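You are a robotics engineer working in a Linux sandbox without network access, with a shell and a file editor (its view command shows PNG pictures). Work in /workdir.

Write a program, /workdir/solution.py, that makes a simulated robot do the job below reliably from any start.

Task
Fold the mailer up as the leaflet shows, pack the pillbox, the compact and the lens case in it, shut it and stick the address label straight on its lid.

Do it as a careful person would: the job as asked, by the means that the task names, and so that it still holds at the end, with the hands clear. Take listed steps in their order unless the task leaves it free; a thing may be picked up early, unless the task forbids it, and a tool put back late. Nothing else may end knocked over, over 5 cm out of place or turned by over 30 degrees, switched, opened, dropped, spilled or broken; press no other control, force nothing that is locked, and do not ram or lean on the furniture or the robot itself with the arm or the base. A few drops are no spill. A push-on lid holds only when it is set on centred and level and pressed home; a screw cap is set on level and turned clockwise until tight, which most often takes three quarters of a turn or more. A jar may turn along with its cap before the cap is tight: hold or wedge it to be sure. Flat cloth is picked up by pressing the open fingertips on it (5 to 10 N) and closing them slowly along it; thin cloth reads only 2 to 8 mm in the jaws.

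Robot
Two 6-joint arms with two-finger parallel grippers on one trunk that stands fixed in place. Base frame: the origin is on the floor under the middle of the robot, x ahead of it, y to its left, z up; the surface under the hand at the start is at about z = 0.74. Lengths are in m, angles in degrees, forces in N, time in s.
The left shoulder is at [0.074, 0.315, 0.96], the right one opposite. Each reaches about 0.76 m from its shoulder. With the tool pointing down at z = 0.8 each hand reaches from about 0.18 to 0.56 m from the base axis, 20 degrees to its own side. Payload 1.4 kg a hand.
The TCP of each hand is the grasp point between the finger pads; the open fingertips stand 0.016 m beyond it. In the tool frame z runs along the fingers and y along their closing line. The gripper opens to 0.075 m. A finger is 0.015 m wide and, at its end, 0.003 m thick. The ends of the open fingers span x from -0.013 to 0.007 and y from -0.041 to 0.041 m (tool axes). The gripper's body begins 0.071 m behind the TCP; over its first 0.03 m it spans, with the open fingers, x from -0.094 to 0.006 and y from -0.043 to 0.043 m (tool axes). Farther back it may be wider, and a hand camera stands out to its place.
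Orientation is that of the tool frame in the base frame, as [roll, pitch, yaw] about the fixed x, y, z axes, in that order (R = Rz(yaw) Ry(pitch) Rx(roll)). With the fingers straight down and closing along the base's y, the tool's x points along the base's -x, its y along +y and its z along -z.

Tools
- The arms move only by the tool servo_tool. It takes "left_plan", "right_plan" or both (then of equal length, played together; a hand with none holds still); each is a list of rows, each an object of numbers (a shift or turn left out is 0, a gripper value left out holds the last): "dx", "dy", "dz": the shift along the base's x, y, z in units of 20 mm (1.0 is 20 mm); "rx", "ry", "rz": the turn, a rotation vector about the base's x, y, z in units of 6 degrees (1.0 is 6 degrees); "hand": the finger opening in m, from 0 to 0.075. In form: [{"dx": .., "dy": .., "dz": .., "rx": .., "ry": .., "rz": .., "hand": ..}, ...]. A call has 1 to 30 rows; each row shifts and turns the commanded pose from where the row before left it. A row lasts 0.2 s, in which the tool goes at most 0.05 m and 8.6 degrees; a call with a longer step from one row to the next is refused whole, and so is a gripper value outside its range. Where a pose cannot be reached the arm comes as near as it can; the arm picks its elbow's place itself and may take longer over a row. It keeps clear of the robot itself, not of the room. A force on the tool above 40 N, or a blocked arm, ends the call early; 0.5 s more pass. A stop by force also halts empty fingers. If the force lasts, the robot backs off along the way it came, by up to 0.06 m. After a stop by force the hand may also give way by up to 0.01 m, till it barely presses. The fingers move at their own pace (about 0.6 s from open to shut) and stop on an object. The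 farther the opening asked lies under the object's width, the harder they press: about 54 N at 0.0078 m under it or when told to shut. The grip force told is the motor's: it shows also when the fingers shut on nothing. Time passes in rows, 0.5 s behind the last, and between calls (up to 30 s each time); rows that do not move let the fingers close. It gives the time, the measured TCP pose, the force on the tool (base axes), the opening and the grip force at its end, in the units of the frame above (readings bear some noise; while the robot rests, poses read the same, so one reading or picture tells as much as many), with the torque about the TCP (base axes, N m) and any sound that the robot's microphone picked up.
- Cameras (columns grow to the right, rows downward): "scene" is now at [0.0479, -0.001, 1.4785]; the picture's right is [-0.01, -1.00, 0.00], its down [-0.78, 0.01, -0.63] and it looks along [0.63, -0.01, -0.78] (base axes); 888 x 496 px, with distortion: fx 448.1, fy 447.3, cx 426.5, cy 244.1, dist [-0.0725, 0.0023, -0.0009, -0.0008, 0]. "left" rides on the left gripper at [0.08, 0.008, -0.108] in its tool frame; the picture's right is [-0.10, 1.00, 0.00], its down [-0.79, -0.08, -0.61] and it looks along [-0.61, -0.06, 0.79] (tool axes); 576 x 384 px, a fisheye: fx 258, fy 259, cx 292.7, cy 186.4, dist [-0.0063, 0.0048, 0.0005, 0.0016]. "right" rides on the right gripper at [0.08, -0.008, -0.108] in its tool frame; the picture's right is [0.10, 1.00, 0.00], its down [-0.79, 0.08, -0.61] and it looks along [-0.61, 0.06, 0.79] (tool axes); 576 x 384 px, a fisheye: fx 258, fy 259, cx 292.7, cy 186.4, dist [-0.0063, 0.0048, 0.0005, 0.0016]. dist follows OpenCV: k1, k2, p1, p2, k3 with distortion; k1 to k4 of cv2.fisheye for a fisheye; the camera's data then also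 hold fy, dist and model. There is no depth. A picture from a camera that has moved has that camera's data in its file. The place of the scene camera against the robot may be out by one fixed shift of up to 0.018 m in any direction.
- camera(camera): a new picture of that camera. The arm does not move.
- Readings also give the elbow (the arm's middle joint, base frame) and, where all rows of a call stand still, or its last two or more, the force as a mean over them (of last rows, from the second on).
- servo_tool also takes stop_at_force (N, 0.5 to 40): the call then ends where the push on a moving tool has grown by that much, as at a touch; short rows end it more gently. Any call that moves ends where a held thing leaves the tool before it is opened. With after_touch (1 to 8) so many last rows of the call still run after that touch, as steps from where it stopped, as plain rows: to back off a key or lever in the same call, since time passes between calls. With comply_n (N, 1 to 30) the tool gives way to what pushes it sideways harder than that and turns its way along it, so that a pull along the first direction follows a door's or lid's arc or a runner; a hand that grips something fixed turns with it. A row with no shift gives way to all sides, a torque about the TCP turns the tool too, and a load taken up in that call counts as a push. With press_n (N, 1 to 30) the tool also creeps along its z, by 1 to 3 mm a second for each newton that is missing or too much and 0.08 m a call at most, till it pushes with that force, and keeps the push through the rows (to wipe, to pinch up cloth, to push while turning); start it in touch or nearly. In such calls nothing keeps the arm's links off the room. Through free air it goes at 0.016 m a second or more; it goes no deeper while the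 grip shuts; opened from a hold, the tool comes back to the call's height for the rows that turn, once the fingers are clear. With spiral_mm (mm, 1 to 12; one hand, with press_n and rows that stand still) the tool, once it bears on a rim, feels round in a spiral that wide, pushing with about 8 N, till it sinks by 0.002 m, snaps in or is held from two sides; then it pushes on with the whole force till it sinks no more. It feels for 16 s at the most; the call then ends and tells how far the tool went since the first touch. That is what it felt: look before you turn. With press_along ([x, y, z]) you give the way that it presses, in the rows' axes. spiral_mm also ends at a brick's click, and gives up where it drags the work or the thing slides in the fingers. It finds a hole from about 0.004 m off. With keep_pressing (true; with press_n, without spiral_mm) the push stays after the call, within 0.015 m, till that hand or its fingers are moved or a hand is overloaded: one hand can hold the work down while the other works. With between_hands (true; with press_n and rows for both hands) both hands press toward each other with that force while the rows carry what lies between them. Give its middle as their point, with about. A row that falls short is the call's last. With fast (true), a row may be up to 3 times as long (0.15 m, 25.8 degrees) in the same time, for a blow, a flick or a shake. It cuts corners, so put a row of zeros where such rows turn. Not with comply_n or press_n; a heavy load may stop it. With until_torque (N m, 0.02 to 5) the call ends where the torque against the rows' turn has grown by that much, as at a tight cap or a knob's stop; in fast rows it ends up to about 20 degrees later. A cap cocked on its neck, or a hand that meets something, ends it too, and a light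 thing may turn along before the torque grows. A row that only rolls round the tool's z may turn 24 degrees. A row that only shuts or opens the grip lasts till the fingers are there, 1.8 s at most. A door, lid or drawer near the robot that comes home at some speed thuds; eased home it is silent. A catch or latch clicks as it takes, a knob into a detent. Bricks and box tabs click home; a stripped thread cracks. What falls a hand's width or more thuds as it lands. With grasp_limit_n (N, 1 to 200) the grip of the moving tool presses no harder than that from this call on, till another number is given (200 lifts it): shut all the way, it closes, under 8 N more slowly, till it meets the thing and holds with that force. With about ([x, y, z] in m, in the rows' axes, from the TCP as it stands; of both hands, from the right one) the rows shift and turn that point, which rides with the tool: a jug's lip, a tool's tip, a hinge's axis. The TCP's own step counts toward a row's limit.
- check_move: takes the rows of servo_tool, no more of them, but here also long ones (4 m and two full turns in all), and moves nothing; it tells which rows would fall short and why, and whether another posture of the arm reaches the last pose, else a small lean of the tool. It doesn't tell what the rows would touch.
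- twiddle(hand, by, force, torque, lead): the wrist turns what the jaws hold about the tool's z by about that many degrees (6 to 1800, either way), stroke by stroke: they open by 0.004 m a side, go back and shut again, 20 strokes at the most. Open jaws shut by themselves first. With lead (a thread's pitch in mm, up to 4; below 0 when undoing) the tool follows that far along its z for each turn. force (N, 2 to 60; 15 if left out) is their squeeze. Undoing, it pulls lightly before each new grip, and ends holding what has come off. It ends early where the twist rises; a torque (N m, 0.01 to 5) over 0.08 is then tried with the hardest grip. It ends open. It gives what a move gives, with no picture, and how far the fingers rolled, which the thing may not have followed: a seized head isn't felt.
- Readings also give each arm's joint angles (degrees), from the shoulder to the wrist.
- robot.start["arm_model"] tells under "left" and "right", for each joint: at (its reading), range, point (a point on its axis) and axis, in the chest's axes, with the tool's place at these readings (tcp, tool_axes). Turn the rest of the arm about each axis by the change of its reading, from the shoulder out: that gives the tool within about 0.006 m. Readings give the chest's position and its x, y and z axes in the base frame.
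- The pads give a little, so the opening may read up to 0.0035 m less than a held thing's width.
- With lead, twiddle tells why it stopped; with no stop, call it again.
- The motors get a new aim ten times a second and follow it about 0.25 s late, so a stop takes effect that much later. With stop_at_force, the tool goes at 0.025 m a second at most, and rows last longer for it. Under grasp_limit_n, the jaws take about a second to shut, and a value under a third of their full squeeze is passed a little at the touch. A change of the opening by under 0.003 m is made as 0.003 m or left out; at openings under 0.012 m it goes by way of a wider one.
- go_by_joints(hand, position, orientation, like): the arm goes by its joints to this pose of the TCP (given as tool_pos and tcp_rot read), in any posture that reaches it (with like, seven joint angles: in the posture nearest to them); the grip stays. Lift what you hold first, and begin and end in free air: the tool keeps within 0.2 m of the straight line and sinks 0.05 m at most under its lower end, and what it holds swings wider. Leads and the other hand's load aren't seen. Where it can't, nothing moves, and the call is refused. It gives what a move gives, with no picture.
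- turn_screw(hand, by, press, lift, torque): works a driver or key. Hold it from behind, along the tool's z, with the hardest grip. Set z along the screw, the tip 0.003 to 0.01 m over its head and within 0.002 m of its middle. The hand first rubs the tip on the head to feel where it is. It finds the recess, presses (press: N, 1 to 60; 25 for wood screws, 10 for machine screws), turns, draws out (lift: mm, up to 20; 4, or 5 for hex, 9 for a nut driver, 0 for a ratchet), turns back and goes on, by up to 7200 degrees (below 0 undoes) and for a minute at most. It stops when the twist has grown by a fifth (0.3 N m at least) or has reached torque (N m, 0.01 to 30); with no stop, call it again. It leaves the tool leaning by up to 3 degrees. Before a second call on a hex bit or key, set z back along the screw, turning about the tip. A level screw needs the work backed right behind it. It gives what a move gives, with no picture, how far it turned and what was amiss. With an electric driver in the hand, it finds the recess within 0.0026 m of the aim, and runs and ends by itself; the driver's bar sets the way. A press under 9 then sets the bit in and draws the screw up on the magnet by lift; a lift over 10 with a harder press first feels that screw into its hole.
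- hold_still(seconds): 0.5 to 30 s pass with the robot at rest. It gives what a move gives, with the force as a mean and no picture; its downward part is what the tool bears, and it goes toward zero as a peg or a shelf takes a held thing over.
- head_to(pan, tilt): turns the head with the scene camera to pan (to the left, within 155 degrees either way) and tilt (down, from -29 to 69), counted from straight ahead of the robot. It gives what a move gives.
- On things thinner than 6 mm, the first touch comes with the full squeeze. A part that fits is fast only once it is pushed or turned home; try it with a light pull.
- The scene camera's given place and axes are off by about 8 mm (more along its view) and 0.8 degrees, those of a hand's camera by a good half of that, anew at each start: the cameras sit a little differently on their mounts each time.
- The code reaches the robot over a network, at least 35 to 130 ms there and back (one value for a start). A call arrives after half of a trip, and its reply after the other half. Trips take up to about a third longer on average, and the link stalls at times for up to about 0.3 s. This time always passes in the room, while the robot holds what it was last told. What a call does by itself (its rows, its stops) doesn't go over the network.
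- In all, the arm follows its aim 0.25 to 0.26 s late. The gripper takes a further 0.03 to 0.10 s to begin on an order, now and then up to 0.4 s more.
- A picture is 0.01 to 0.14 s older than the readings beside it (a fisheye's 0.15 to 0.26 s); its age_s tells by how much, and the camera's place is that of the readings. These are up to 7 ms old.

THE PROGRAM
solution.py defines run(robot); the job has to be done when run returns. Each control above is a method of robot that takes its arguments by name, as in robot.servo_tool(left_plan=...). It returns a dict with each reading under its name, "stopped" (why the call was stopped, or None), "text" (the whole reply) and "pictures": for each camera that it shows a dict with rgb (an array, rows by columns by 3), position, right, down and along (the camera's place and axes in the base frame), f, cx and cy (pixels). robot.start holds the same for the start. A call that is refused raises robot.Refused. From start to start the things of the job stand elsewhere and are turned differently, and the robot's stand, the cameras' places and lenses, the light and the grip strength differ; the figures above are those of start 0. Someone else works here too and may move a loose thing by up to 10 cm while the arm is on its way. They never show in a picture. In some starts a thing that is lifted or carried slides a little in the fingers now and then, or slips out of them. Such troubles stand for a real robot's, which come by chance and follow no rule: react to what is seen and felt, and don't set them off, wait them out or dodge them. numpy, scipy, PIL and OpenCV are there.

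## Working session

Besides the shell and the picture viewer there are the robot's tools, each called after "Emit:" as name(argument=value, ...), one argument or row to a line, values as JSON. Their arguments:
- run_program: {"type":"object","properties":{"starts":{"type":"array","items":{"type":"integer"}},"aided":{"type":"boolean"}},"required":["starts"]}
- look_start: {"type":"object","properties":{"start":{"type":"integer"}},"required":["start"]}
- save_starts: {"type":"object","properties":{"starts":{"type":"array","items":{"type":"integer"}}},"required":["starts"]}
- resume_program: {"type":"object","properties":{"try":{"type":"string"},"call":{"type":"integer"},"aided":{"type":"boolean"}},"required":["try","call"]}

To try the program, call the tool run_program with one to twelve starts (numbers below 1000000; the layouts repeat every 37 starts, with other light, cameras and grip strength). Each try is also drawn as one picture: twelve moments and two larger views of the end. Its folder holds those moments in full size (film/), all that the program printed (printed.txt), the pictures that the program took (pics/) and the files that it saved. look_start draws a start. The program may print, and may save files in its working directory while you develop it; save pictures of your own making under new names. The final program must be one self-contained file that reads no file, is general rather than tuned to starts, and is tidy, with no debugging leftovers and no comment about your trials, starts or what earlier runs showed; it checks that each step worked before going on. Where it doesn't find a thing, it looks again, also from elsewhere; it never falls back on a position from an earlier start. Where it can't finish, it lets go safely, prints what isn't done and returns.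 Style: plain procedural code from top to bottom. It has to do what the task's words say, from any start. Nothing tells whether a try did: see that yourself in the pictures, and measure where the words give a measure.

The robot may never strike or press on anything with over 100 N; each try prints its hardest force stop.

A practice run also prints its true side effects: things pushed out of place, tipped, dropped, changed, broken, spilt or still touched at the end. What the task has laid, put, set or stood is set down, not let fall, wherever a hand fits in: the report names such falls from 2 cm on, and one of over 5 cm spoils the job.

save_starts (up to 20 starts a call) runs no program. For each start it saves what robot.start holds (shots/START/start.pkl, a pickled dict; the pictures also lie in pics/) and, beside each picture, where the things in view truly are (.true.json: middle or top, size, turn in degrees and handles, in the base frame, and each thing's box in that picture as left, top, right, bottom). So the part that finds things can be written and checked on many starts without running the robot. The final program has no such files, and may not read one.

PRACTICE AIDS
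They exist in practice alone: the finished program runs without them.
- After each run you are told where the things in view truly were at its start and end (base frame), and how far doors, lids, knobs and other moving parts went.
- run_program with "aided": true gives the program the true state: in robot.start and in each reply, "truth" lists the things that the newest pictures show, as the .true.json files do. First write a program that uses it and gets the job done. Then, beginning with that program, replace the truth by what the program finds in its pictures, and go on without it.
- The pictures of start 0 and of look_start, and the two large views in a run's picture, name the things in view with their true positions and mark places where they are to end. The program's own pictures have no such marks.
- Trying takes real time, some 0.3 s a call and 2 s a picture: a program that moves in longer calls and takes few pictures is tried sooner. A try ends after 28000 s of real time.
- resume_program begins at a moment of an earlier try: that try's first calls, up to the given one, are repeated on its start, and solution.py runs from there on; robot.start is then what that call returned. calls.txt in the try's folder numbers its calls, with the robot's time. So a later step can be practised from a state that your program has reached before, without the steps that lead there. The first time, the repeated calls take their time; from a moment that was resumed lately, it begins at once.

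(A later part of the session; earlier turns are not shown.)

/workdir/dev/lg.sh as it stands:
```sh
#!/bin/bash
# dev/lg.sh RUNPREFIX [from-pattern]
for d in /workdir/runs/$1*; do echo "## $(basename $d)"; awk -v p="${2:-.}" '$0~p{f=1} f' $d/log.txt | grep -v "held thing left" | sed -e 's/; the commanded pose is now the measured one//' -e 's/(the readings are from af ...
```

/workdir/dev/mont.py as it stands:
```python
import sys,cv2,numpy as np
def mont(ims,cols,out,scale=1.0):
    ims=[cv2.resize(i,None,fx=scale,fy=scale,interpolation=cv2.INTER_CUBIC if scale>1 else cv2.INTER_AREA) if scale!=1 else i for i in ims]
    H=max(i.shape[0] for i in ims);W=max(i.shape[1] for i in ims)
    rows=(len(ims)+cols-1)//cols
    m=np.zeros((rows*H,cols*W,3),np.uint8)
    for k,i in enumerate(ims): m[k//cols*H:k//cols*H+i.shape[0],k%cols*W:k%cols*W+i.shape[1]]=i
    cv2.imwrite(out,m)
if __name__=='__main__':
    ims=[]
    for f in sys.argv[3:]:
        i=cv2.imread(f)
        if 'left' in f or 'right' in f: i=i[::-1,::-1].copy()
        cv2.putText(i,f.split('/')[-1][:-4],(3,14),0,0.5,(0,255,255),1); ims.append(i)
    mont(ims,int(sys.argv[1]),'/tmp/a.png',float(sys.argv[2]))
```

```bash
cd /workdir && cat src/motion.py src/dbg.py
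```

```text
# The joints are springs behind dry friction: how stiff they are, and how far they trail their aim
# when they go down and when they go up.
STIFF = np.array([80.0, 80.0, 80.0, 10.0, 10.0, 10.0])
TRAIL = np.radians([[-0.38, -2.1, -1.1, -1.35, -0.95, -0.72], [0.38, 1.5, 0.75, 1.1, 0.9, 0.72]])
PLAY = np.radians([0.25, 0.05, 0.0, 0.1, 0.2, 0.08])
MOST_BIAS = np.radians([1.2, 1.5, 1.2, 5, 5, 3])
TIP = 0.016
WIDE = 0.075
NO_PUSH = np.zeros(6)

S = {}


class Failed(Exception):
    """A step could not be done."""


def begin(robot):
    S.clear()
    S.update(robot=robot, reply=robot.start, heard=0)
    if robot.start['t'] > 1: return  #dev
    for hand in SIDE:
        T = read_pose(robot.start, hand)
        mount = inv(T) @ cam_pose(robot.start['pictures'][hand])
        S[hand] = dict(aim=T, want=ik(hand, T)[0], way=np.zeros(6), push=NO_PUSH, trail=TRAIL.copy(),
                       grip=min(robot.start[hand + '_gripper_width'], WIDE), offset=np.zeros(6), play=PLAY.copy(), bias=np.zeros(6),
                       mount=mount, eye=mount)


def jacobian(hand, q):
    L = links(hand, q)
    axes = [T[:3, a] for T, a in zip(L, (2, 1, 1, 1, 0, 2))]
    return np.array([np.r_[np.cross(a, L[-1][:3, 3] - T[:3, 3]), a] for a, T in zip(axes, L)]).T


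def motor_angles(hand):
    return ik(hand, read_pose(S['reply'], hand))[0]


def joints(hand):
    """The true joint angles, as far as they are known."""
    H = S[hand]
    return motor_angles(hand) + H['offset'] - H['play'] * H['way']


def to_tip(T):
    return T @ frame(None, (0, 0, TIP))


def tip_ik(hand, T):
    return ik(hand, T @ frame(None, (0, 0, -TIP)))


def where(hand):
    """Pose of the point between the fingertips."""
    return to_tip(fk(hand, joints(hand)))


def angles_for(hand, T):
    """Joint angles for a fingertip pose; where that is only just within reach or not quite, the hand leans a little."""
    def leant(turn):
        return frame(rotmat(turn) @ T[:3, :3], T[:3, 3])

    for _ in range(30):
        q, margin = tip_ik(hand, T)
        if margin > 0.04:
            return q
        T = leant(0.008 * unit([tip_ik(hand, leant(axis))[1] - margin + 1e-9 for axis in 0.002 * np.eye(3)]))
    if margin < -0.02:
        note('REACH', hand, np.degrees(q), T[:3, 3] * 1000)  #dev
        raise Failed('a place is out of the %s hand\'s reach' % hand)
    return q


def wanted(hand):
    return to_tip(fk(hand, S[hand]['want']))


def wrench(push):
    """A force, or a force and a torque, as six numbers."""
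    return np.r_[push, 0, 0, 0][:6]


def send(rows, again=True, **options):
    """rows: hand -> list of (joint angles, opening, push). The aim leads by the friction and the push."""
    aims = {}
    for hand, path in rows.items():
        H = S[hand]
        aims[hand] = [(H['aim'], H['grip'])]
        for q, grip, push in path:
            H['way'] = np.clip(H['way'] + (q - H['want']) / np.radians(0.06), -1, 1)
            lead = H['trail'].mean(0) + H['way'] * (np.diff(H['trail'], axis=0)[0] / 2 + H['play'])
            lead = lead + jacobian(hand, q).T @ push / STIFF + H['bias'] - H['offset']
            H['aim'] = fk(hand, np.clip(q + lead, Q_LOW + 0.005, Q_HIGH - 0.005))
            H['want'], H['grip'], H['push'] = q, grip, push
            aims[hand].append((H['aim'], grip))
    done, now = 0, {hand: a.pop(0)[0] for hand, a in aims.items()}
    while done < len(path):
        plans, owner = {hand + '_plan': [] for hand in rows}, []
        for k in range(done, len(path)):
            steps = {hand: row_between(now[hand], a[k][0]) for hand, a in aims.items()}
            size = np.array([list(row.values()) for row in steps.values()])
            parts = int(max(np.linalg.norm(size[:, :3], axis=1).max() / 2.4, np.linalg.norm(size[:, 3:], axis=1).max() / 1.38)) + 1
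            if owner and len(owner) + parts > 30:
                break
            owner += [k] * parts
            for hand, row in steps.items():
                opening = float(np.clip(aims[hand][k][1], 0, WIDE))
                plans[hand + '_plan'] += [dict({n: v / parts for n, v in row.items()}, hand=opening)] * parts
                now[hand] = aims[hand][k][0]
        reply = S['reply'] = S['robot'].servo_tool(**plans, **options)
        said(reply)  #dev
        S['heard'] += 'click' in reply['text']
        if 'out of reach' in reply['text']:
            for hand in rows:
                S[hand]['aim'] = read_pose(reply, hand)
            raise Failed('an arm could not get where it had to')
        done = owner[-1] + 1
        if reply['stopped']:
            # A stop sets the aims of both hands back to where they are.
            for hand in SIDE:
                S[hand]['aim'] = now[hand] = read_pose(reply, hand)
            row = re.search(r'row (\d+)', reply['stopped'])
            go_on = 'held thing' in reply['stopped'] and row
            if not go_on:
                for hand in rows:
                    S[hand].update(way=np.zeros(6), push=NO_PUSH, bias=np.zeros(6))
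                    S[hand]['want'] = joints(hand)
            for hand in SIDE:
                if hand not in rows and again:
                    send({hand: [(S[hand]['want'], S[hand]['grip'], S[hand]['push'])] * 2}, again=False)
            if not go_on:
                return False
            done = owner[int(row.group(1)) - 1]
    for hand in rows:
        S[hand]['aim'] = now[hand]
    return True


def move(speed=0.12, rest=1, options=None, **paths):
    """Lead the fingertips through their paths together. A path is a pose or a list of poses, each alone or
    as (pose, opening, push), where None keeps what was; paths of several poses keep step with each other."""
    count = max(len(p) if isinstance(p, list) else 1 for p in paths.values())
    keys = {}
    for hand, path in paths.items():
        H = S[hand]
        keys[hand] = [(wanted(hand), H['grip'], H['push'])]
        for key in path if isinstance(path, list) else [path]:
            key = (key + (None,) * 2)[:3] if isinstance(key, tuple) else (key, None, None)
            keys[hand].append(tuple(old if new is None else new for old, new in zip(keys[hand][-1], key)))
        keys[hand] += [keys[hand][-1]] * (count + 1 - len(keys[hand]))
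    rows = {hand: [] for hand in paths}
    for k in range(count):
        n = 1
        for key in keys.values():
            A, B = key[k][0], key[k + 1][0]
            way = max(np.linalg.norm(B[:3, 3] - A[:3, 3]), 0.2 * np.linalg.norm(rotvec(B[:3, :3] @ A[:3, :3].T)))
            n = max(n, math.ceil(way / (0.2 * speed) - 0.01))
        for hand, key in keys.items():
            (A, g0, f0), (B, g1, f1) = key[k], key[k + 1]
            for i in range(1, n + 1):
                s = i / n
                rows[hand].append((angles_for(hand, blend(A, B, s)), g0 + (g1 - g0) * s, wrench(f0) * (1 - s) + wrench(f1) * s))
    for path in rows.values():
        path += [path[-1]] * rest
    return send(rows, **(options or {}))


def settle(*hands, within=0.001, tries=4):
    """In free air: learn the friction from what is missing, and close the gap."""
    for _ in range(tries):
        rows = {}
        for hand in hands:
            H = S[hand]
            gap = H['want'] - joints(hand)
            miss = jacobian(hand, H['want']) @ gap
            if np.linalg.norm(miss[:3]) < within and np.linalg.norm(miss[3:]) < 10 * within:
                continue
            for j in np.nonzero(np.abs(gap) > np.radians(0.05))[0]:
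                if abs(H['way'][j]) > 0.9:
                    k = int(H['way'][j] > 0)
                    H['trail'][k, j] = np.clip(H['trail'][k, j] + 0.75 * gap[j], TRAIL[k, j] - 0.017, TRAIL[k, j] + 0.017)
                if gap[j] * H['way'][j] > 0 or abs(gap[j]) > np.radians(0.15):
                    H['way'][j] = np.sign(gap[j])
            rows[hand] = [(H['want'], H['grip'], H['push'])] * 2
        if not rows:
            return
        send(rows)


def make_up(hand, gain=0.7):
    """Under load: add what the joints fell short by to their lead. Gives how far the fingertips are off."""
    H = S[hand]
    gap = H['want'] - joints(hand)
    H['bias'] = np.clip(H['bias'] + gain * gap, -MOST_BIAS, MOST_BIAS)
    return np.linalg.norm(where(hand)[:3, 3] - wanted(hand)[:3, 3])


def unload(hand):
    S[hand].update(bias=np.zeros(6), push=NO_PUSH)


def stay(hand, rows=3, grip=None, **options):
    """Keep the hand where it is for some rows, with another opening if one is given."""
    H = S[hand]
    send({hand: [(H['want'], H['grip'] if grip is None else grip, H['push'])] * rows}, **options)


def relax(hand, grip):
    """Take all load off the hand where it has got to, then open it."""
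    unload(hand)
    S[hand].update(way=np.zeros(6))
    S[hand].update(want=joints(hand))
    stay(hand)
    stay(hand, 3, grip, grasp_limit_n=200)


def wait(seconds):
    S['reply'] = S['robot'].hold_still(seconds=seconds)


def width(hand):
    return S['reply'][hand + '_gripper_width']


def reach_margin(hand, poses):
    return min(tip_ik(hand, T)[1] for T in poses)


def passable(hand, poses):
    """Whether the arm can go through the poses without meeting the robot."""
    H = S[hand]
    aims = [H['aim']] + [fk(hand, tip_ik(hand, T)[0] + H['trail'].mean(0) - H['offset']) for T in poses]
    text = S['robot'].check_move(**{hand + '_plan': [row_between(A, B) for A, B in zip(aims, aims[1:])]})['text']
    note('CHECK', text[:400].replace('\n', ' / '))  #dev
    return 'short by' not in text


def aim_at(hand, T):
    """In free air: go to a pose by the joints, whatever the arm was told before."""
    H, q = S[hand], tip_ik(hand, T)[0]
    aim = fk(hand, q + H['trail'].mean(0) - H['offset'])
    S['reply'] = S['robot'].go_by_joints(hand=hand, position=aim[:3, 3].tolist(),
                                         orientation=Rot.from_matrix(aim[:3, :3]).as_euler('xyz', degrees=True).tolist())
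    H.update(aim=aim, want=q, way=np.zeros(6))


def park(*hands):
    """Bring the hands out of the scene camera's view of the table."""
    for hand in hands:
        unload(hand)
    move(0.2, **{hand: pose((0.3, 0.4 * SIDE[hand], 1.03), 180, 25) for hand in hands})


def picture(camera):
    pic = S['robot'].camera(camera=camera)['pictures'][camera]
    keep(camera, pic)  #dev
    return pic


def eye_of(hand):
    return fk(hand, joints(hand)) @ S[hand]['eye']


import pickle, glob, os, time
np.set_printoptions(precision=1, suppress=True, linewidth=200)
LOG, SEEN, DEV = [], {}, dict(truth=None, shift=np.zeros(3), calls=0, stop=None, peek=True)
SHORT = {'front wall': 'front', 'back wall': 'back', 'lid': 'lid', 'tuck flap': 'tuck'}
for _s in SIDE:
    for _a, _b in (('front ear', 'front ear'), ('back ear', 'back ear'), ('lid wing', 'wing'), ('outer wall', 'outer'), ('wall top', 'top'), ('inner wall', 'inner')):
        SHORT[_s + ' ' + _a] = _s + ' ' + _b


def tiny(name):
    return ''.join(w[0] for w in name.split()) if ' ' in name else name


class Spy:
    def __init__(self, robot):
        self.robot, self.start, self.Refused = robot, robot.start, robot.Refused

    def __getattr__(self, name):
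        def call(**k):
            r = getattr(self.robot, name)(**k)
            DEV['calls'] += 1
            DEV['t'] = r.get('t', DEV.get('t', 0))
            if name == 'camera':
                DEV['truth'] = r.get('truth')
            return r
        return call


def note(*a):
    with open('log.txt', 'a') as f:
        print('%d/%.0f' % (DEV['calls'], DEV.get('t', 0)), *a, file=f)


def state():
    return pickle.loads(pickle.dumps({k: v for k, v in S.items() if k not in ('robot', 'reply')}))


def true_pose(name):
    for t in DEV['truth'] or []:
        if t['name'] == name:
            return frame(rz(math.radians(t['yaw'] + 90 * (name in ('mailer', 'address label')))), t['centre']), t['tilt']
    return None, None


def true_angles():
    return {SHORT[t['name'][7:]]: t['now'] for t in DEV['truth'] or [] if t['name'][7:] in SHORT and 'now' in t}


def keep(camera, pic, tag=''):
    small = dict(pic, rgb=cv2.imencode('.png', pic['rgb'])[1])
    LOG.append(dict(cam=camera, tag=tag, pic=small, r={k: v for k, v in S['reply'].items() if k not in ('pictures', 'text', 'truth')},
                    S=state(), truth=DEV['truth'], shift=DEV['shift'], call=DEV['calls']))
    out = ['%s=%.0f' % (tiny(k), v) for k, v in true_angles().items() if abs(v - SEEN.get(k, 0)) > 2.5 and not SEEN.update({k: v})]
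    T, tilt = true_pose('mailer')
    if T is not None:
        w = np.r_[T[:2, 3] * 1000, (yaw_of(T) + 90) % 180 - 90, tilt]
        if np.abs(w - SEEN.get('box', 0)).max() > 1.5:
            SEEN['box'] = w
            out.append('box %.0f %.0f %.0f tilt %.0f' % tuple(w))
    if tag and 'box' in S:
        for name in ('address label',):
            L, tilt = true_pose(name)
            if L is not None and T is not None and L[1, 3] > T[1, 3] - 0.1:
                D = inv(T) @ L
                out.append('label %s yaw %.0f tilt %d' % (D[:3, 3] * 1000, (yaw_of(D) + 90) % 180 - 90, tilt))
    if out or tag:
        note('  pic', len(LOG) - 1, camera, tag, '|', *out)


def peek(tag, camera='scene'):
    if DEV['peek']:
        keep(camera, S['robot'].camera(camera=camera)['pictures'][camera], tag)


def calibrated():
    T, _ = true_pose('mailer')
    if T is not None:
        DEV['shift'] = (S['box'] - T)[:3, 3] * (1, 1, 0)
        note('shift', DEV['shift'] * 1000, 'yaw %.1f' % ((yaw_of(inv(T) @ S['box']) + 90) % 180 - 90))


def miss(T, name):
    G, _ = true_pose(name)
    if G is None:
        return ''
    return 'err %s %.0f' % ((T[:2, 3] - G[:2, 3] - DEV['shift'][:2]) * 1000, (yaw_of(inv(G) @ T) + 90) % 180 - 90)


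def looked(B, found, free, fit, near):
    A = true_angles()
    note('look', len(LOG) - 1, 'q %.2f/%.2f' % (fit, near), miss(B, 'mailer'), *['%s=%.0f(%s)' % (tiny(k), found[k], '%.0f' % A[k] if k in A else '') for k in free])


def spotted(name, T, score):
    note('spot', name, '%.2f' % score, T[:3, 3] * 1000, '%.0f' % yaw_of(T), miss(T, {'label': 'address label', 'board': 'lost property board'}.get(name, name)))


def said(r):
    for l in r['text'].split('\n'):
        if l.strip() and not l.startswith(('left_', 'right_', 't:', 'chest', 'head')) and 'joints allow' not in l and 'stops so far' not in l:
            note('SAID', l[:200])


def tell(tag, hand, camera=None):
    A = {}
    if DEV['peek']:
        c = camera or hand
        pic = S['robot'].camera(camera=c)['pictures'][c]
        A = true_angles()
        SEEN.update(A)
        keep(c, pic)
        LOG[-1]['tag'] = tag
    r, B = S['reply'], inv(S['box'])
    D = where(hand) @ inv(wanted(hand))
    keys = DEV.get('show') or [hand + k for k in (' outer', ' top', ' inner')]
    note('>>', len(LOG) - 1, tag, hand, 'at', (B @ where(hand))[:3, 3] * 1000, 'rot', B[:3, :3] @ np.degrees(rotvec(D[:3, :3])), 'Fz', r[hand + '_ft_force'][2], 'g', r[hand + '_gripper_width'], r[hand + '_grip_force'], [A.get(k) for k in keys])


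def checkpoint(name):
    S['reply'] = S['robot'].hold_still(seconds=0.5)
    pickle.dump((name, state(), DEV, SEEN, S['reply']['t'], S['reply']['left_tool_pos']), open('state_%d.pkl' % DEV['calls'], 'wb'))
    pickle.dump(LOG, open('log.pkl', 'wb'))
    note('=====', name, time.strftime('%H:%M:%S'))
    if name == DEV['stop']:
        finish()
        raise SystemExit


def resume(robot, steps):
    S['robot'] = Spy(robot)
    if robot.start['t'] < 1:
        return steps
    for f in sorted(glob.glob('/workdir/runs/*/state_[0-9]*.pkl'), reverse=True):
        name, old, dev, seen, t, pos = pickle.load(open(f, 'rb'))
        if abs(t - robot.start['t']) < 0.02 and np.allclose(pos, robot.start['left_tool_pos'], atol=3e-4):
            S.update(old)
            S.setdefault('place', (0.42, work_place()) if 'label' in S else None)
            DEV.update(shift=dev['shift'], calls=dev['calls'])
            SEEN.update(seen)
            note('resumed', f)
            return steps[[s[0] for s in steps].index(name):]
    raise SystemExit('no state')


def finish():
    peek('end')
    note('END', time.strftime('%H:%M:%S'))
    pickle.dump(LOG, open('log.pkl', 'wb'))
```

```bash
cd /workdir && cat src/shut.py src/label.py; for s in 38 42 43 48; do echo "#### $s"; dev/lg.sh 080_start$s 'packing the pillbox' 170 | head -50; done
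```

```text
def on_tuck(tuck=8, force=0, twist=0, lid=0):
    """The hand on the upright tuck flap, pressing the mailer down through the lid and twisting the flap."""
    F = panel('tuck', back=90, lid=lid, tuck=tuck)
    T = F @ inv(panel('tuck', back=90)) @ pose((0.0565, 0.03, 0.2015), 90, 40, 0, PADS)
    push = np.array((3 * twist, 0, -force))
    return T, None, np.r_[push, np.cross(apply(F, (0.229, 0.03, 0)) - apply(T, (0, 0, -TIP)), push) - (0, twist, 0)]


def take_tuck(hand):
    T = on_tuck(max(S['angles'].get('tuck', 0), 8), lid=S['angles'].get('lid', 0))[0]
    approach(hand, [(moved(T, -0.03, 0.15, 0.02), 0.045), moved(T, 0, 0.07, 0.015)])
    play(hand, [T])
    settle(hand, tries=2)
    play(hand, [(None, 0.012), (None, 0.0)], rest=3, grasp_limit_n=200)
    if not 0.0008 < width(hand) < 0.006:
        raise Failed('the tuck flap was missed')
    play(hand, [on_tuck(force=5), on_tuck(force=10)])


def drop_tuck(hand):
    relax(hand, 0.03)
    T = local(hand)
    play(hand, [moved(T, 0, 0.07, 0.015), moved(T, -0.05, 0.2, 0)], 0.15)


def fold_wing(hand):
    """Bend the lid's wing far in, while the other hand holds the lid by the tuck flap."""
    def at(wing, pitch, roll, force=0.0, out=0.038, high=0.125, off=0.006):
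        F = panel('wing', back=90, wing=wing)
        return pose(apply(F, (0.0565 + high, 0.077 + out, -off)), 180, pitch, roll, PADS), 0.0, F[:3, 2] * force

    name = hand + ' wing'
    put_back()
    take_tuck(OTHER[hand])
    look({'lid': 0, 'tuck': 0})
    approach(hand, [at(0, 8, 48, 0, 0.11, 0.17, 0), at(0, 5, 48, 0, 0.085, 0.15, 0.02), at(0, 3, 48, 0, 0.04, off=0.02)])
    play(hand, [at(0, 3, 48, 1.5), at(25, 8, 46, 2.5), at(55, 18, 40, 2.5), at(90, 30, 30, 2.5), at(120, 38, 24, 2.5),
                at(140, 40, 22, 2.5), at(162, 42, 18, 2.7)], rest=8)
    peek('wing')  #dev
    unload(hand)
    play(hand, [at(135, 40, 22), at(110, 38, 26), at(80, 30, 32, off=0.015), at(80, 25, 35, high=0.16, off=0.06)], 0.1)
    drop_tuck(OTHER[hand])
    park('left', 'right')
    look({name: 87}, {name: (-10, 125), 'lid': (-15, 15), 'tuck': (-20, 20)})
    if S['angles'][name] < 78:
        raise Failed('a wing does not stay in')


def over_tuck(lid, tuck, along, push=NO_PUSH, lift=0.0):
    """One fingertip on the tuck flap, along from its crease, and the other behind the lid."""
    F, G = panel('tuck', back=90, lid=lid, tuck=tuck), panel('lid', back=90, lid=lid)
    P, O = apply(F, (0.229 + along, 0.018, -0.0015 - lift)), apply(G, (0.229, 0.018, -0.0015 - 0.006 * (tuck < 100)))
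    roll = math.radians(max(0, lid - 35))
    line = np.array((math.cos(roll), 0, math.sin(roll)))
    T, gap = span(P, P + line * ((O - P) @ G[:3, 2] / (line @ G[:3, 2])), 90, 38)
    return T, 0.034 if lid > 5 else gap, push


def on_lid(lid, roll, gap, force):
    """The rear fingertip on the lid, near its front edge."""
    Q, a = apply(panel('lid', back=90, lid=lid), (0.201, 0.018, -0.0015)), math.radians(roll)
    return (*span(Q - gap * np.array((math.cos(a), 0, math.sin(a))), Q, 90, 38), (0, 0, -force))


def shut(hand='right'):
    """One hand twists the tuck flap forward. The other takes it over, keeps it bent while it swings the lid down
    until the flap is behind the front wall, and presses the lid home."""
    other = OTHER[hand]
    put_back()
    take_tuck(other)
    look({'lid': 0, 'tuck': 0})
    strain(other, [on_tuck(tuck, 6, twist) for tuck, twist in ((16, 0.15), (30, 0.17), (45, 0.14), (62, 0.12), (78, 0.12))], gain=0.5)
    peek('twisted')  #dev
    T, gap, _ = over_tuck(0, 78, 0.047, lift=0.012)
    approach(hand, [(moved(T, -0.03, 0.12, 0.02), gap), moved(T, 0, 0.02, 0.015), T])
    play(hand, [over_tuck(0, 80, 0.047, (0.35, 0, -2))], 0.03, 2)
    relax(other, 0.025)
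    play(other, [local(other) @ frame(None, (0, 0, -0.06)), pose((-0.12, 0.13, 0.17), 150, 40)], 0.12)
    peek('handed', other)  #dev
    swing = ((0, 95, 0.044, (0, 0, -2.5)), (0, 110, 0.04, (0.5, 0, -3.3)), (2, 120, 0.036, (-0.5, 0, -4)),
             (14, 122, 0.034, (-1.8, 0, -6)), (27, 122, 0.034, (-1, 0, -6)), (40, 122, 0.034, (0, 0, -5)),
             (52, 122, 0.034, (0, 0, -4)), (62, 122, 0.032, (0, 0, -3.5)), (69, 122, 0.03, (0, 0, -3.5)))
    strain(hand, [over_tuck(*row) for row in swing], 0.05, 0.4)
    peek('swung', other)  #dev
    strain(hand, [on_lid(70, 20, 0.036, 3), on_lid(72, 6, 0.042, 3), on_lid(80, 0, 0.055, 3)], 0.05, 0.3)
    peek('in', other)  #dev
    for force in (4, 10, 20):
        play(hand, [on_lid(90, 0, 0.06, force)], 0.05, 2)
    lift_off(hand)
    park('left', 'right')
    look({'lid': 90, 'tuck': 90, 'left wing': 90, 'right wing': 90}, {'lid': (20, 93)})
    if S['angles']['lid'] < 86:
        raise Failed('the lid does not stay shut')


LID_TOP = 0.0645
LABEL_Y = -0.018
LABEL_FREE = 0.072


def pinch(G, x, z, gap, lean, pitch):
    """The right hand leaning back from the point G of a label, with its lower fingertip at x and z from it."""
    return G @ pose((x, 0, z), 270, pitch, lean, (0, gap / 2, 0)), gap


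def peel_keys(L, lean, pitch, skew):
    """Down before the label's free end, under it, shut on it, and up."""
    before = -0.034 - 0.0002 * abs(skew)
    rows = (((before, 0.05, 0.04, -12), (before, 0.012, 0.04, -3), (before, -0.012, 0.04, 0)), ((-0.002, -0.012, 0.04, 0),),
            ((-0.001, -0.004, 0.018, 0), (0, 0.001, 0.0, 0)), ((0.005, 0.02, 0.0, 0), (0.015, 0.045, 0.0, 0), (0.02, 0.1, 0.0, -8)))
    return [[pinch(L @ planar(-0.03, 0, skew), x, z, gap, lean + more, pitch) for x, z, gap, more in part] for part in rows]


def lay_key(pitch, skew, slope, z=0.0, x=0.0, gap=0.0):
    """The hand with the label's far end on the lid and the label rising toward it at a slope."""
    a, s = math.radians(slope), math.radians(skew)
    length = LABEL_FREE * math.cos(s) + 0.03 * abs(math.sin(s))
    chord = length * (1 - 0.07 * (1 - slope / 49) ** 2)
    G = S['box'] @ up(planar(0.047 - LABEL_FREE, LABEL_Y, skew), LID_TOP)
    return pinch(G, x + length - chord * math.cos(a), z + length * math.sin(a), gap, 45, pitch)


def best_pinch(L):
    """The lean, pitch and skew with which the hand reaches the label on the feeder and can lay it on the lid."""
    ways = itertools.product((45, 38, 31, 24), (-10, 0, -18), (0, -10, -20, -30, -40, 10, 20))
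    for way in sorted(ways, key=lambda w: abs(w[0] - 45) / 7 + abs(w[1] + 10) / 10 + abs(w[2]) / 6):
        poses = [T for part in peel_keys(L, *way) for T, _ in part]
        wrists = np.array([apply(T, (-0.044, 0, -0.182))[:2] for T in poses])
        if (reach_margin('right', poses + [lay_key(*way[1:], 49, 0.06)[0], lay_key(*way[1:], 3, 0, -0.045)[0]]) > 0.05
                and np.linalg.norm(wrists - (0.06, -0.3), axis=1).min() > 0.16 and passable('right', poses)):
            note('pinch', way)  #dev
            return way
    raise Failed('the label is out of reach')


def peel_label():
    """Peel the label off the feeder with the right hand. Gives the hand's pitch and skew."""
    spot('right', 'label')
    L = S['label']
    views = [moved(pose(L[:3, 3], heading, pitch), -0.02, 0, 0.075) for pitch in (20, 32, 42, 5) for heading in (200, 180)]
    view = max(views, key=lambda T: min(reach_margin('right', [T, up(T, 0.04)]), 0.1))
    move(0.18, right=[(up(view, 0.04), WIDE), view])
    settle('right', within=0.002, tries=2)
    seen, score = locate(picture('right'), eye_of('right'), 'label', L[:2, 3], 0.03)
    note('hover label %.2f' % score, (seen - L)[:3, 3] * 1000, '%.1f' % yaw_of(inv(L) @ seen), miss(seen, 'address label'))  #dev
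    if score < SURE['label'] or np.linalg.norm(seen[:2, 3] - L[:2, 3]) > 0.025:
        raise Failed('the feeder was moved')
    way = best_pinch(seen)
    down, under, close, off = peel_keys(seen, *way)
    move(right=down)
    settle('right')
    move(0.03, right=under)
    settle('right', tries=2)
    peek('under', 'right')  #dev
    move(0.02, 3, dict(grasp_limit_n=200), right=close)
    move(0.03, right=off)
    peek('peeled', 'right')  #dev
    note('peeled', width('right'))  #dev
    return way[1:]


def lay_label(pitch, skew):
    """Touch the hanging label's far end to the lid, lay the rest down toward the robot, and slip the fingers off it."""
    at = partial(lay_key, pitch, skew)
    move(right=[at(49, 0.06)])
    if has_moved():
        move(right=[at(49, 0.06)])
    move(right=[at(49, 0.02)])
    settle('right')
    peek('over')  #dev
    move(0.03, 2, right=[at(slope) for slope in (47, 38, 28, 18, 8, 3)])
    play('left', [(pose((-0.03, 0.14, 0.16), 140, 30), 0.0), pose((0.04, 0.11, 0.1), 95, 45)], 0.15)
    hold('left', pose((0.028, LABEL_Y + 0.012, LID_TOP + 0.001), 90, 42, 0, PADS), 8, 0.03)
    peek('pressed')  #dev
    move(0.03, 2, right=[at(3, gap=0.012)])
    move(0.03, right=[at(3, 0.001, -0.02, 0.012), at(3, 0.001, -0.045, 0.012)])
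    lift_off('left', 0.03)
    play('left', [pose((0.04, 0.15, 0.12), 95, 45)], 0.15)
    park('left')
    move(right=[at(3, 0.06, -0.05, 0.012)])
    park('right')


def press_label():
    """Press the label on all along, with both fingertips."""
    hand = 'left' if S['box'][1, 3] + LABEL_Y > 0 else 'right'
    for x, high in ((0.034, 0.05), (0.012, 0.01), (-0.01, 0.01), (-0.032, 0.01)):
        T = pose((x, LABEL_Y * SIDE[hand], LID_TOP + 0.001), 180, 25, 0, PADS)
        play(hand, [(up(T, high), 0.036), up(T, 0.008)], 0.15)
        play(hand, [T, (None, None, (0, 0, -12))], 0.04, 3)
        play(hand, [(up(T, 0.01), None, NO_PUSH)])
    lift_off(hand, 0.05)
    park(hand)


def stick_label():
    park('right')
    look()
    lay_label(*peel_label())
    look()
    press_label()
    look()
#### 38
## 080_start38
475/900 ===== packing the pillbox 06:27:57
477/901 look 65 q 0.46/0.46 err [-2.6  1. ] 1 lid=0(-1)
477/901 put back [17.9 -3.3] 1.1
490/925   pic 66 scene  | box 409 -66 -1 tilt 0
490/925 look 66 q 0.44/0.44 err [-4.5  0.8] 1
491/925 spot board 0.66 [491. 251. 750.] -80 err [-3.5  1.3] 2
491/925 spot pillbox 1.12 [575. 265. 768.] -80 err [-3.5  3.3] 2
491/925 spot compact 0.89 [491. 249. 767.] 0 err [-7.5 -1.7] 82
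491/925 spot lens case 1.02 [415. 239. 767.] 104 err [-4.5  0.3] 6
495/933   pic 68 left  | lfe=-68
495/933 hover pillbox 0.64 [-3.  5.  0.] -0.5
502/943 gripped pillbox 0.0317 26 True
505/950 look 69 q 0.52/0.52 err [-3.   1.3] 1
510/956   pic 70 left held |
517/971   pic 71 scene  | box 411 -67 0 tilt 0
517/971 look 71 q 0.49/0.49 err [-3.2  0.8] 0 lid=-0(-1)
518/971 spot board 0.64 [489. 250. 750.] -80 err [-5.5  0.3] 2
518/971 spot pillbox 0.60 [550. 215. 768.] 10 err [ 93.5 287.3] -76
518/971 spot compact 0.89 [492. 250. 767.] 0 err [-6.5 -0.7] 82
518/971 spot lens case 1.03 [415. 239. 767.] 104 err [-4.5  0.3] 6
522/978 hover pillbox 0.17 [19. 38.  0.] -93.0
522/978 TROUBLE the pillbox was moved
523/978   pic 74 scene trouble |
534/992 look 75 q 0.49/0.49 err [-3.2  1. ] 0
536/994 look 76 q 0.48/0.48 err [-2.7  0.8] 0 lid=0(-1)
537/994 spot board 0.64 [489. 250. 750.] -80 err [-5.5  0.3] 2
537/994 spot pillbox 0.60 [550. 215. 768.] 10 err [ 93.5 287.3] -76
537/994 spot compact 0.89 [492. 250. 767.] 0 err [-6.5 -0.7] 82
537/994 spot lens case 1.03 [415. 239. 767.] 104 err [-4.5  0.3] 6
539/999 hover pillbox 0.25 [26. 38.  0.] -93.0
539/999 TROUBLE the pillbox was moved
540/999   pic 79 scene trouble |
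551/1013 look 80 q 0.48/0.48 err [-2.7  0.8] 0
553/1015 look 81 q 0.48/0.48 err [-2.7  0.8] 0 lid=0(-1)
554/1015 spot board 0.64 [489. 250. 750.] -80 err [-5.5  0.3] 2
554/1015 spot pillbox 0.60 [550. 215. 768.] 9 err [ 93.5 287.3] -77
554/1015 spot compact 0.89 [492. 250. 767.] 0 err [-6.5 -0.7] 82
554/1015 spot lens case 1.03 [415. 239. 767.] 104 err [-4.5  0.3] 6
556/1020 hover pillbox 0.22 [24. 38.  0.] -91.5
556/1020 TROUBLE the pillbox was moved
557/1020   pic 84 scene trouble |
568/1034   pic 85 scene end |
568/1034 END 06:30:27
#### 42
## 080_start42
467/862 ===== packing the pillbox 06:28:37
469/863 look 64 q 0.56/0.56 err [-1.5  1.3] -2 lid=0(-1)
470/863 spot board 0.70 [503. 303. 750.] 33 err [ 9.4 -1.9] -0
470/863 spot pillbox 1.13 [547. 230. 768.] 30 err [ 5.4 -3.9] -4
470/863 spot compact 0.84 [503. 297. 767.] 0 err [ 6.4 -3.9] -34
470/863 spot lens case 0.93 [464. 367. 767.] 31 err [11.4  0.1] -3
474/870 hover pillbox 0.44 [ 1. -5.  0.] -9.0
480/878 gripped pillbox 0.0317 26 True
484/887 TROUBLE the pillbox has slipped from the fingers
485/887   pic 67 scene trouble |
496/902 look 68 q 0.55/0.55 err [-1.5  1.3] -2
498/904 look 69 q 0.55/0.55 err [-1.5  1.3] -2 lid=0(-1)
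499/904 spot board 0.70 [508. 302. 750.] 32 err [14.4 -2.9] -2
499/904 spot pillbox 1.17 [554. 222. 768.] 15 err [ 6.4 -3.9] -0
499/904 spot compact 0.84 [503. 297. 767.] 0 err [ 6.4 -3.9] -34
499/904 spot lens case 0.93 [464. 367. 767.] 31 err [11.4  0.1] -3
502/910 hover pillbox 0.36 [0. 2. 0.] -0.5
502/910 TROUBLE the pillbox was moved
503/910   pic 72 scene trouble |
514/924 look 73 q 0.55/0.55 err [-1.5  1.3] -2
516/926 look 74 q 0.56/0.56 err [-1.5  1.3] -2 lid=0(-1)
517/926 spot board 0.70 [508. 302. 750.] 32 err [14.4 -2.9] -2
517/926 spot pillbox 1.17 [554. 222. 768.] 15 err [ 6.4 -3.9] -0
517/926 spot compact 0.82 [503. 297. 767.] 0 err [ 6.4 -3.9] -34
517/926 spot lens case 0.93 [464. 367. 767.] 31 err [11.4  0.1] -3
519/931 hover pillbox 0.43 [2. 0. 0.] -0.5
526/940 gripped pillbox 0.0317 26 True
529/947 look 77 q 0.59/0.59 err [-1.3  1.3] -2
534/952   pic 78 left held |
541/968   pic 79 scene  | box 432 -35 1 tilt 0
541/968 look 79 q 0.56/0.56 err [-2.   1.3] -2 lid=-0(-1)
542/968 spot board 0.69 [503. 304. 750.] 30 err [ 9.4 -0.9] -4
542/968 spot pillbox 0.61 [493. 218. 768.] -58 err [ 25.4 260.1] 35
542/968 spot compact 0.84 [503. 297. 767.] 0 err [ 6.4 -2.9] -34
542/968 spot lens case 0.94 [464. 367. 767.] 31 err [11.4  0.1] -3
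546/974 hover pillbox 0.43 [38. 10.  0.] 89.0
546/974 TROUBLE the pillbox was moved
547/974   pic 82 scene trouble |
558/988   pic 83 scene end |
558/988 END 06:30:59
#### 43
## 080_start43
413/782 ===== packing the pillbox 06:25:39
415/782 look 53 q 0.43/0.43 err [-0.3 -0.1] -1 lid=0(-0)
416/782 spot board 0.55 [446. 458. 750.] -16 err [5.  2.5] -2
416/782 spot pillbox 0.98 [467. 541. 768.] -15 err [6.  3.5] -1
416/782 spot compact 0.86 [445. 461. 767.] 0 err [2.  0.5] 14
416/782 spot lens case 1.00 [427. 385. 767.] 168 err [3.  2.5] 2
419/788 hover pillbox 0.50 [ 18. -24.   0.] 78.0
419/788 TROUBLE the pillbox was moved
420/788   pic 56 scene trouble |
431/802 look 57 q 0.42/0.42 err [-0.3 -0.1] -1
433/804 look 58 q 0.43/0.43 err [-0.3 -0.1] -1 lid=0(-0)
434/804 spot board 0.55 [447. 458. 750.] -17 err [6.  2.5] -3
434/804 spot pillbox 0.98 [467. 541. 768.] -15 err [6.  3.5] -1
434/804 spot compact 0.86 [445. 461. 767.] 0 err [2.  0.5] 14
434/804 spot lens case 1.00 [427. 385. 767.] 168 err [3.  2.5] 2
437/809 hover pillbox 0.49 [ 19. -24.   0.] 78.0
437/809 TROUBLE the pillbox was moved
438/809   pic 61 scene trouble |
449/823 look 62 q 0.43/0.43 err [-0.3 -0.1] -1
451/825 look 63 q 0.43/0.43 err [-0.3 -0.1] -1 lid=0(-0)
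452/825 spot board 0.55 [447. 459. 750.] -17 err [6.  3.5] -3
452/825 spot pillbox 0.98 [468. 541. 768.] -14 err [7.  3.5] 0
452/825 spot compact 0.86 [445. 461. 767.] 0 err [2.  0.5] 14
452/825 spot lens case 1.00 [427. 385. 767.] 168 err [3.  2.5] 2
456/832 hover pillbox 0.51 [ 19. -25.   0.] 77.5
456/832 TROUBLE the pillbox was moved
457/832   pic 66 scene trouble |
468/846   pic 67 scene end |
468/846 END 06:26:46
#### 48
## 080_start48
503/948 ===== packing the pillbox 06:31:44
505/949 look 82 q 0.46/0.46 err [-1.8 -1. ] 1 lid=1()
506/949 spot board 0.65 [574. 416. 750.] -64 err [-8.7  4.6] -0
506/949 spot pillbox 1.02 [500. 377. 768.] -62 err [-7.7  3.6] 1
506/949 spot compact 0.78 [569. 413. 767.] 0 err [-9.7  3.6] 63
506/949 spot lens case 0.94 [642. 452. 767.] -66 err [-7.7  5.6] -3
510/959 hover pillbox 0.82 [-3. -7.  0.] -0.0
518/974 gripped pillbox 0.0315 26 True
521/982 look 85 q 0.48/0.48 err [-1.6 -0.8] 2
524/986   pic 86 left held |
531/1001   pic 87 scene  | box 425 -9 0 tilt 0
531/1001 look 87 q 0.49/0.49 err [-1.8 -1.3] 1 lid=1()
532/1001 spot board 0.64 [574. 416. 750.] -64 err [-8.7  4.6] -0
532/1001 spot pillbox 0.58 [523. 339. 768.] 28 err [ 64.3 337.6] -60
532/1001 spot compact 0.78 [568. 412. 767.] 0 err [-10.7   2.6] 63
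532/1001 spot lens case 0.92 [642. 452. 767.] -66 err [-7.7  5.6] -3
535/1007 hover pillbox 0.36 [38. 27.  0.] -0.5
535/1007 TROUBLE the pillbox was moved
536/1007   pic 90 scene trouble |
547/1021 look 91 q 0.51/0.51 err [-2.  -1.5] 0
549/1023 look 92 q 0.50/0.50 err [-2.  -1.3] 0 lid=1()
550/1023 spot board 0.64 [574. 416. 750.] -64 err [-8.7  4.6] -0
550/1023 spot pillbox 0.58 [523. 339. 768.] 28 err [ 64.3 337.6] -61
550/1023 spot compact 0.78 [568. 412. 767.] 0 err [-10.7   2.6] 63
550/1023 spot lens case 0.94 [642. 452. 767.] -66 err [-7.7  5.6] -3
552/1028 hover pillbox 0.33 [38. 25.  0.] -0.0
552/1028 TROUBLE the pillbox was moved
553/1028   pic 95 scene trouble |
564/1042 look 96 q 0.50/0.50 err [-1.8 -1.5] 1
566/1044 look 97 q 0.50/0.50 err [-2.  -1.5] 0 lid=1()
567/1044 spot board 0.64 [574. 416. 750.] -64 err [-8.7  4.6] -0
567/1044 spot pillbox 0.58 [523. 339. 768.] 28 err [ 64.3 337.6] -60
567/1044 spot compact 0.78 [568. 412. 767.] 0 err [-10.7   2.6] 63
567/1044 spot lens case 0.93 [642. 452. 767.] -66 err [-7.7  5.6] -3
569/1049 hover pillbox 0.37 [38. 25.  0.] -0.5
569/1049 TROUBLE the pillbox was moved
570/1049   pic 100 scene trouble |
581/1064   pic 101 scene end |
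581/1064 END 06:33:52
```

```bash
cd /workdir && cat dev/pics.py && python3 dev/pics.py 080_start38 2 1 71 68 70 67 && cp /tmp/a.png /tmp/a1.png && python3 dev/pics.py 080_start43 2 1 54 55 && cp /tmp/a.png /tmp/a2.png; python3 dev/pics.py 080_start42 2 1 66 67 79 78; cp /tmp/a.png /tmp/a3.png
```

```text
# python3 dev/pics.py RUN cols scale idx...
import sys,pickle,cv2,glob
sys.path.append('/workdir/dev')
from mont import mont
d=glob.glob('/workdir/runs/%s*'%sys.argv[1])[0]
L=pickle.load(open(d+'/log.pkl','rb'))
ims=[]
for a in sys.argv[4:]:
    a,*crop=a.split(':')
    e=L[int(a)];i=cv2.imdecode(e['pic']['rgb'],1)[...,::-1].copy()
    if e['cam']!='scene': i=i[::-1,::-1].copy()
    if crop:
        x0,y0,x1,y1=map(int,crop[0].split(','));i=i[y0:y1,x0:x1].copy()
    cv2.putText(i,'%s %s %s'%(a,e['cam'],e['tag']),(3,14),0,0.5,(0,255,255),1);ims.append(i)
mont(ims,int(sys.argv[2]),'/tmp/a.png',float(sys.argv[3]))
```

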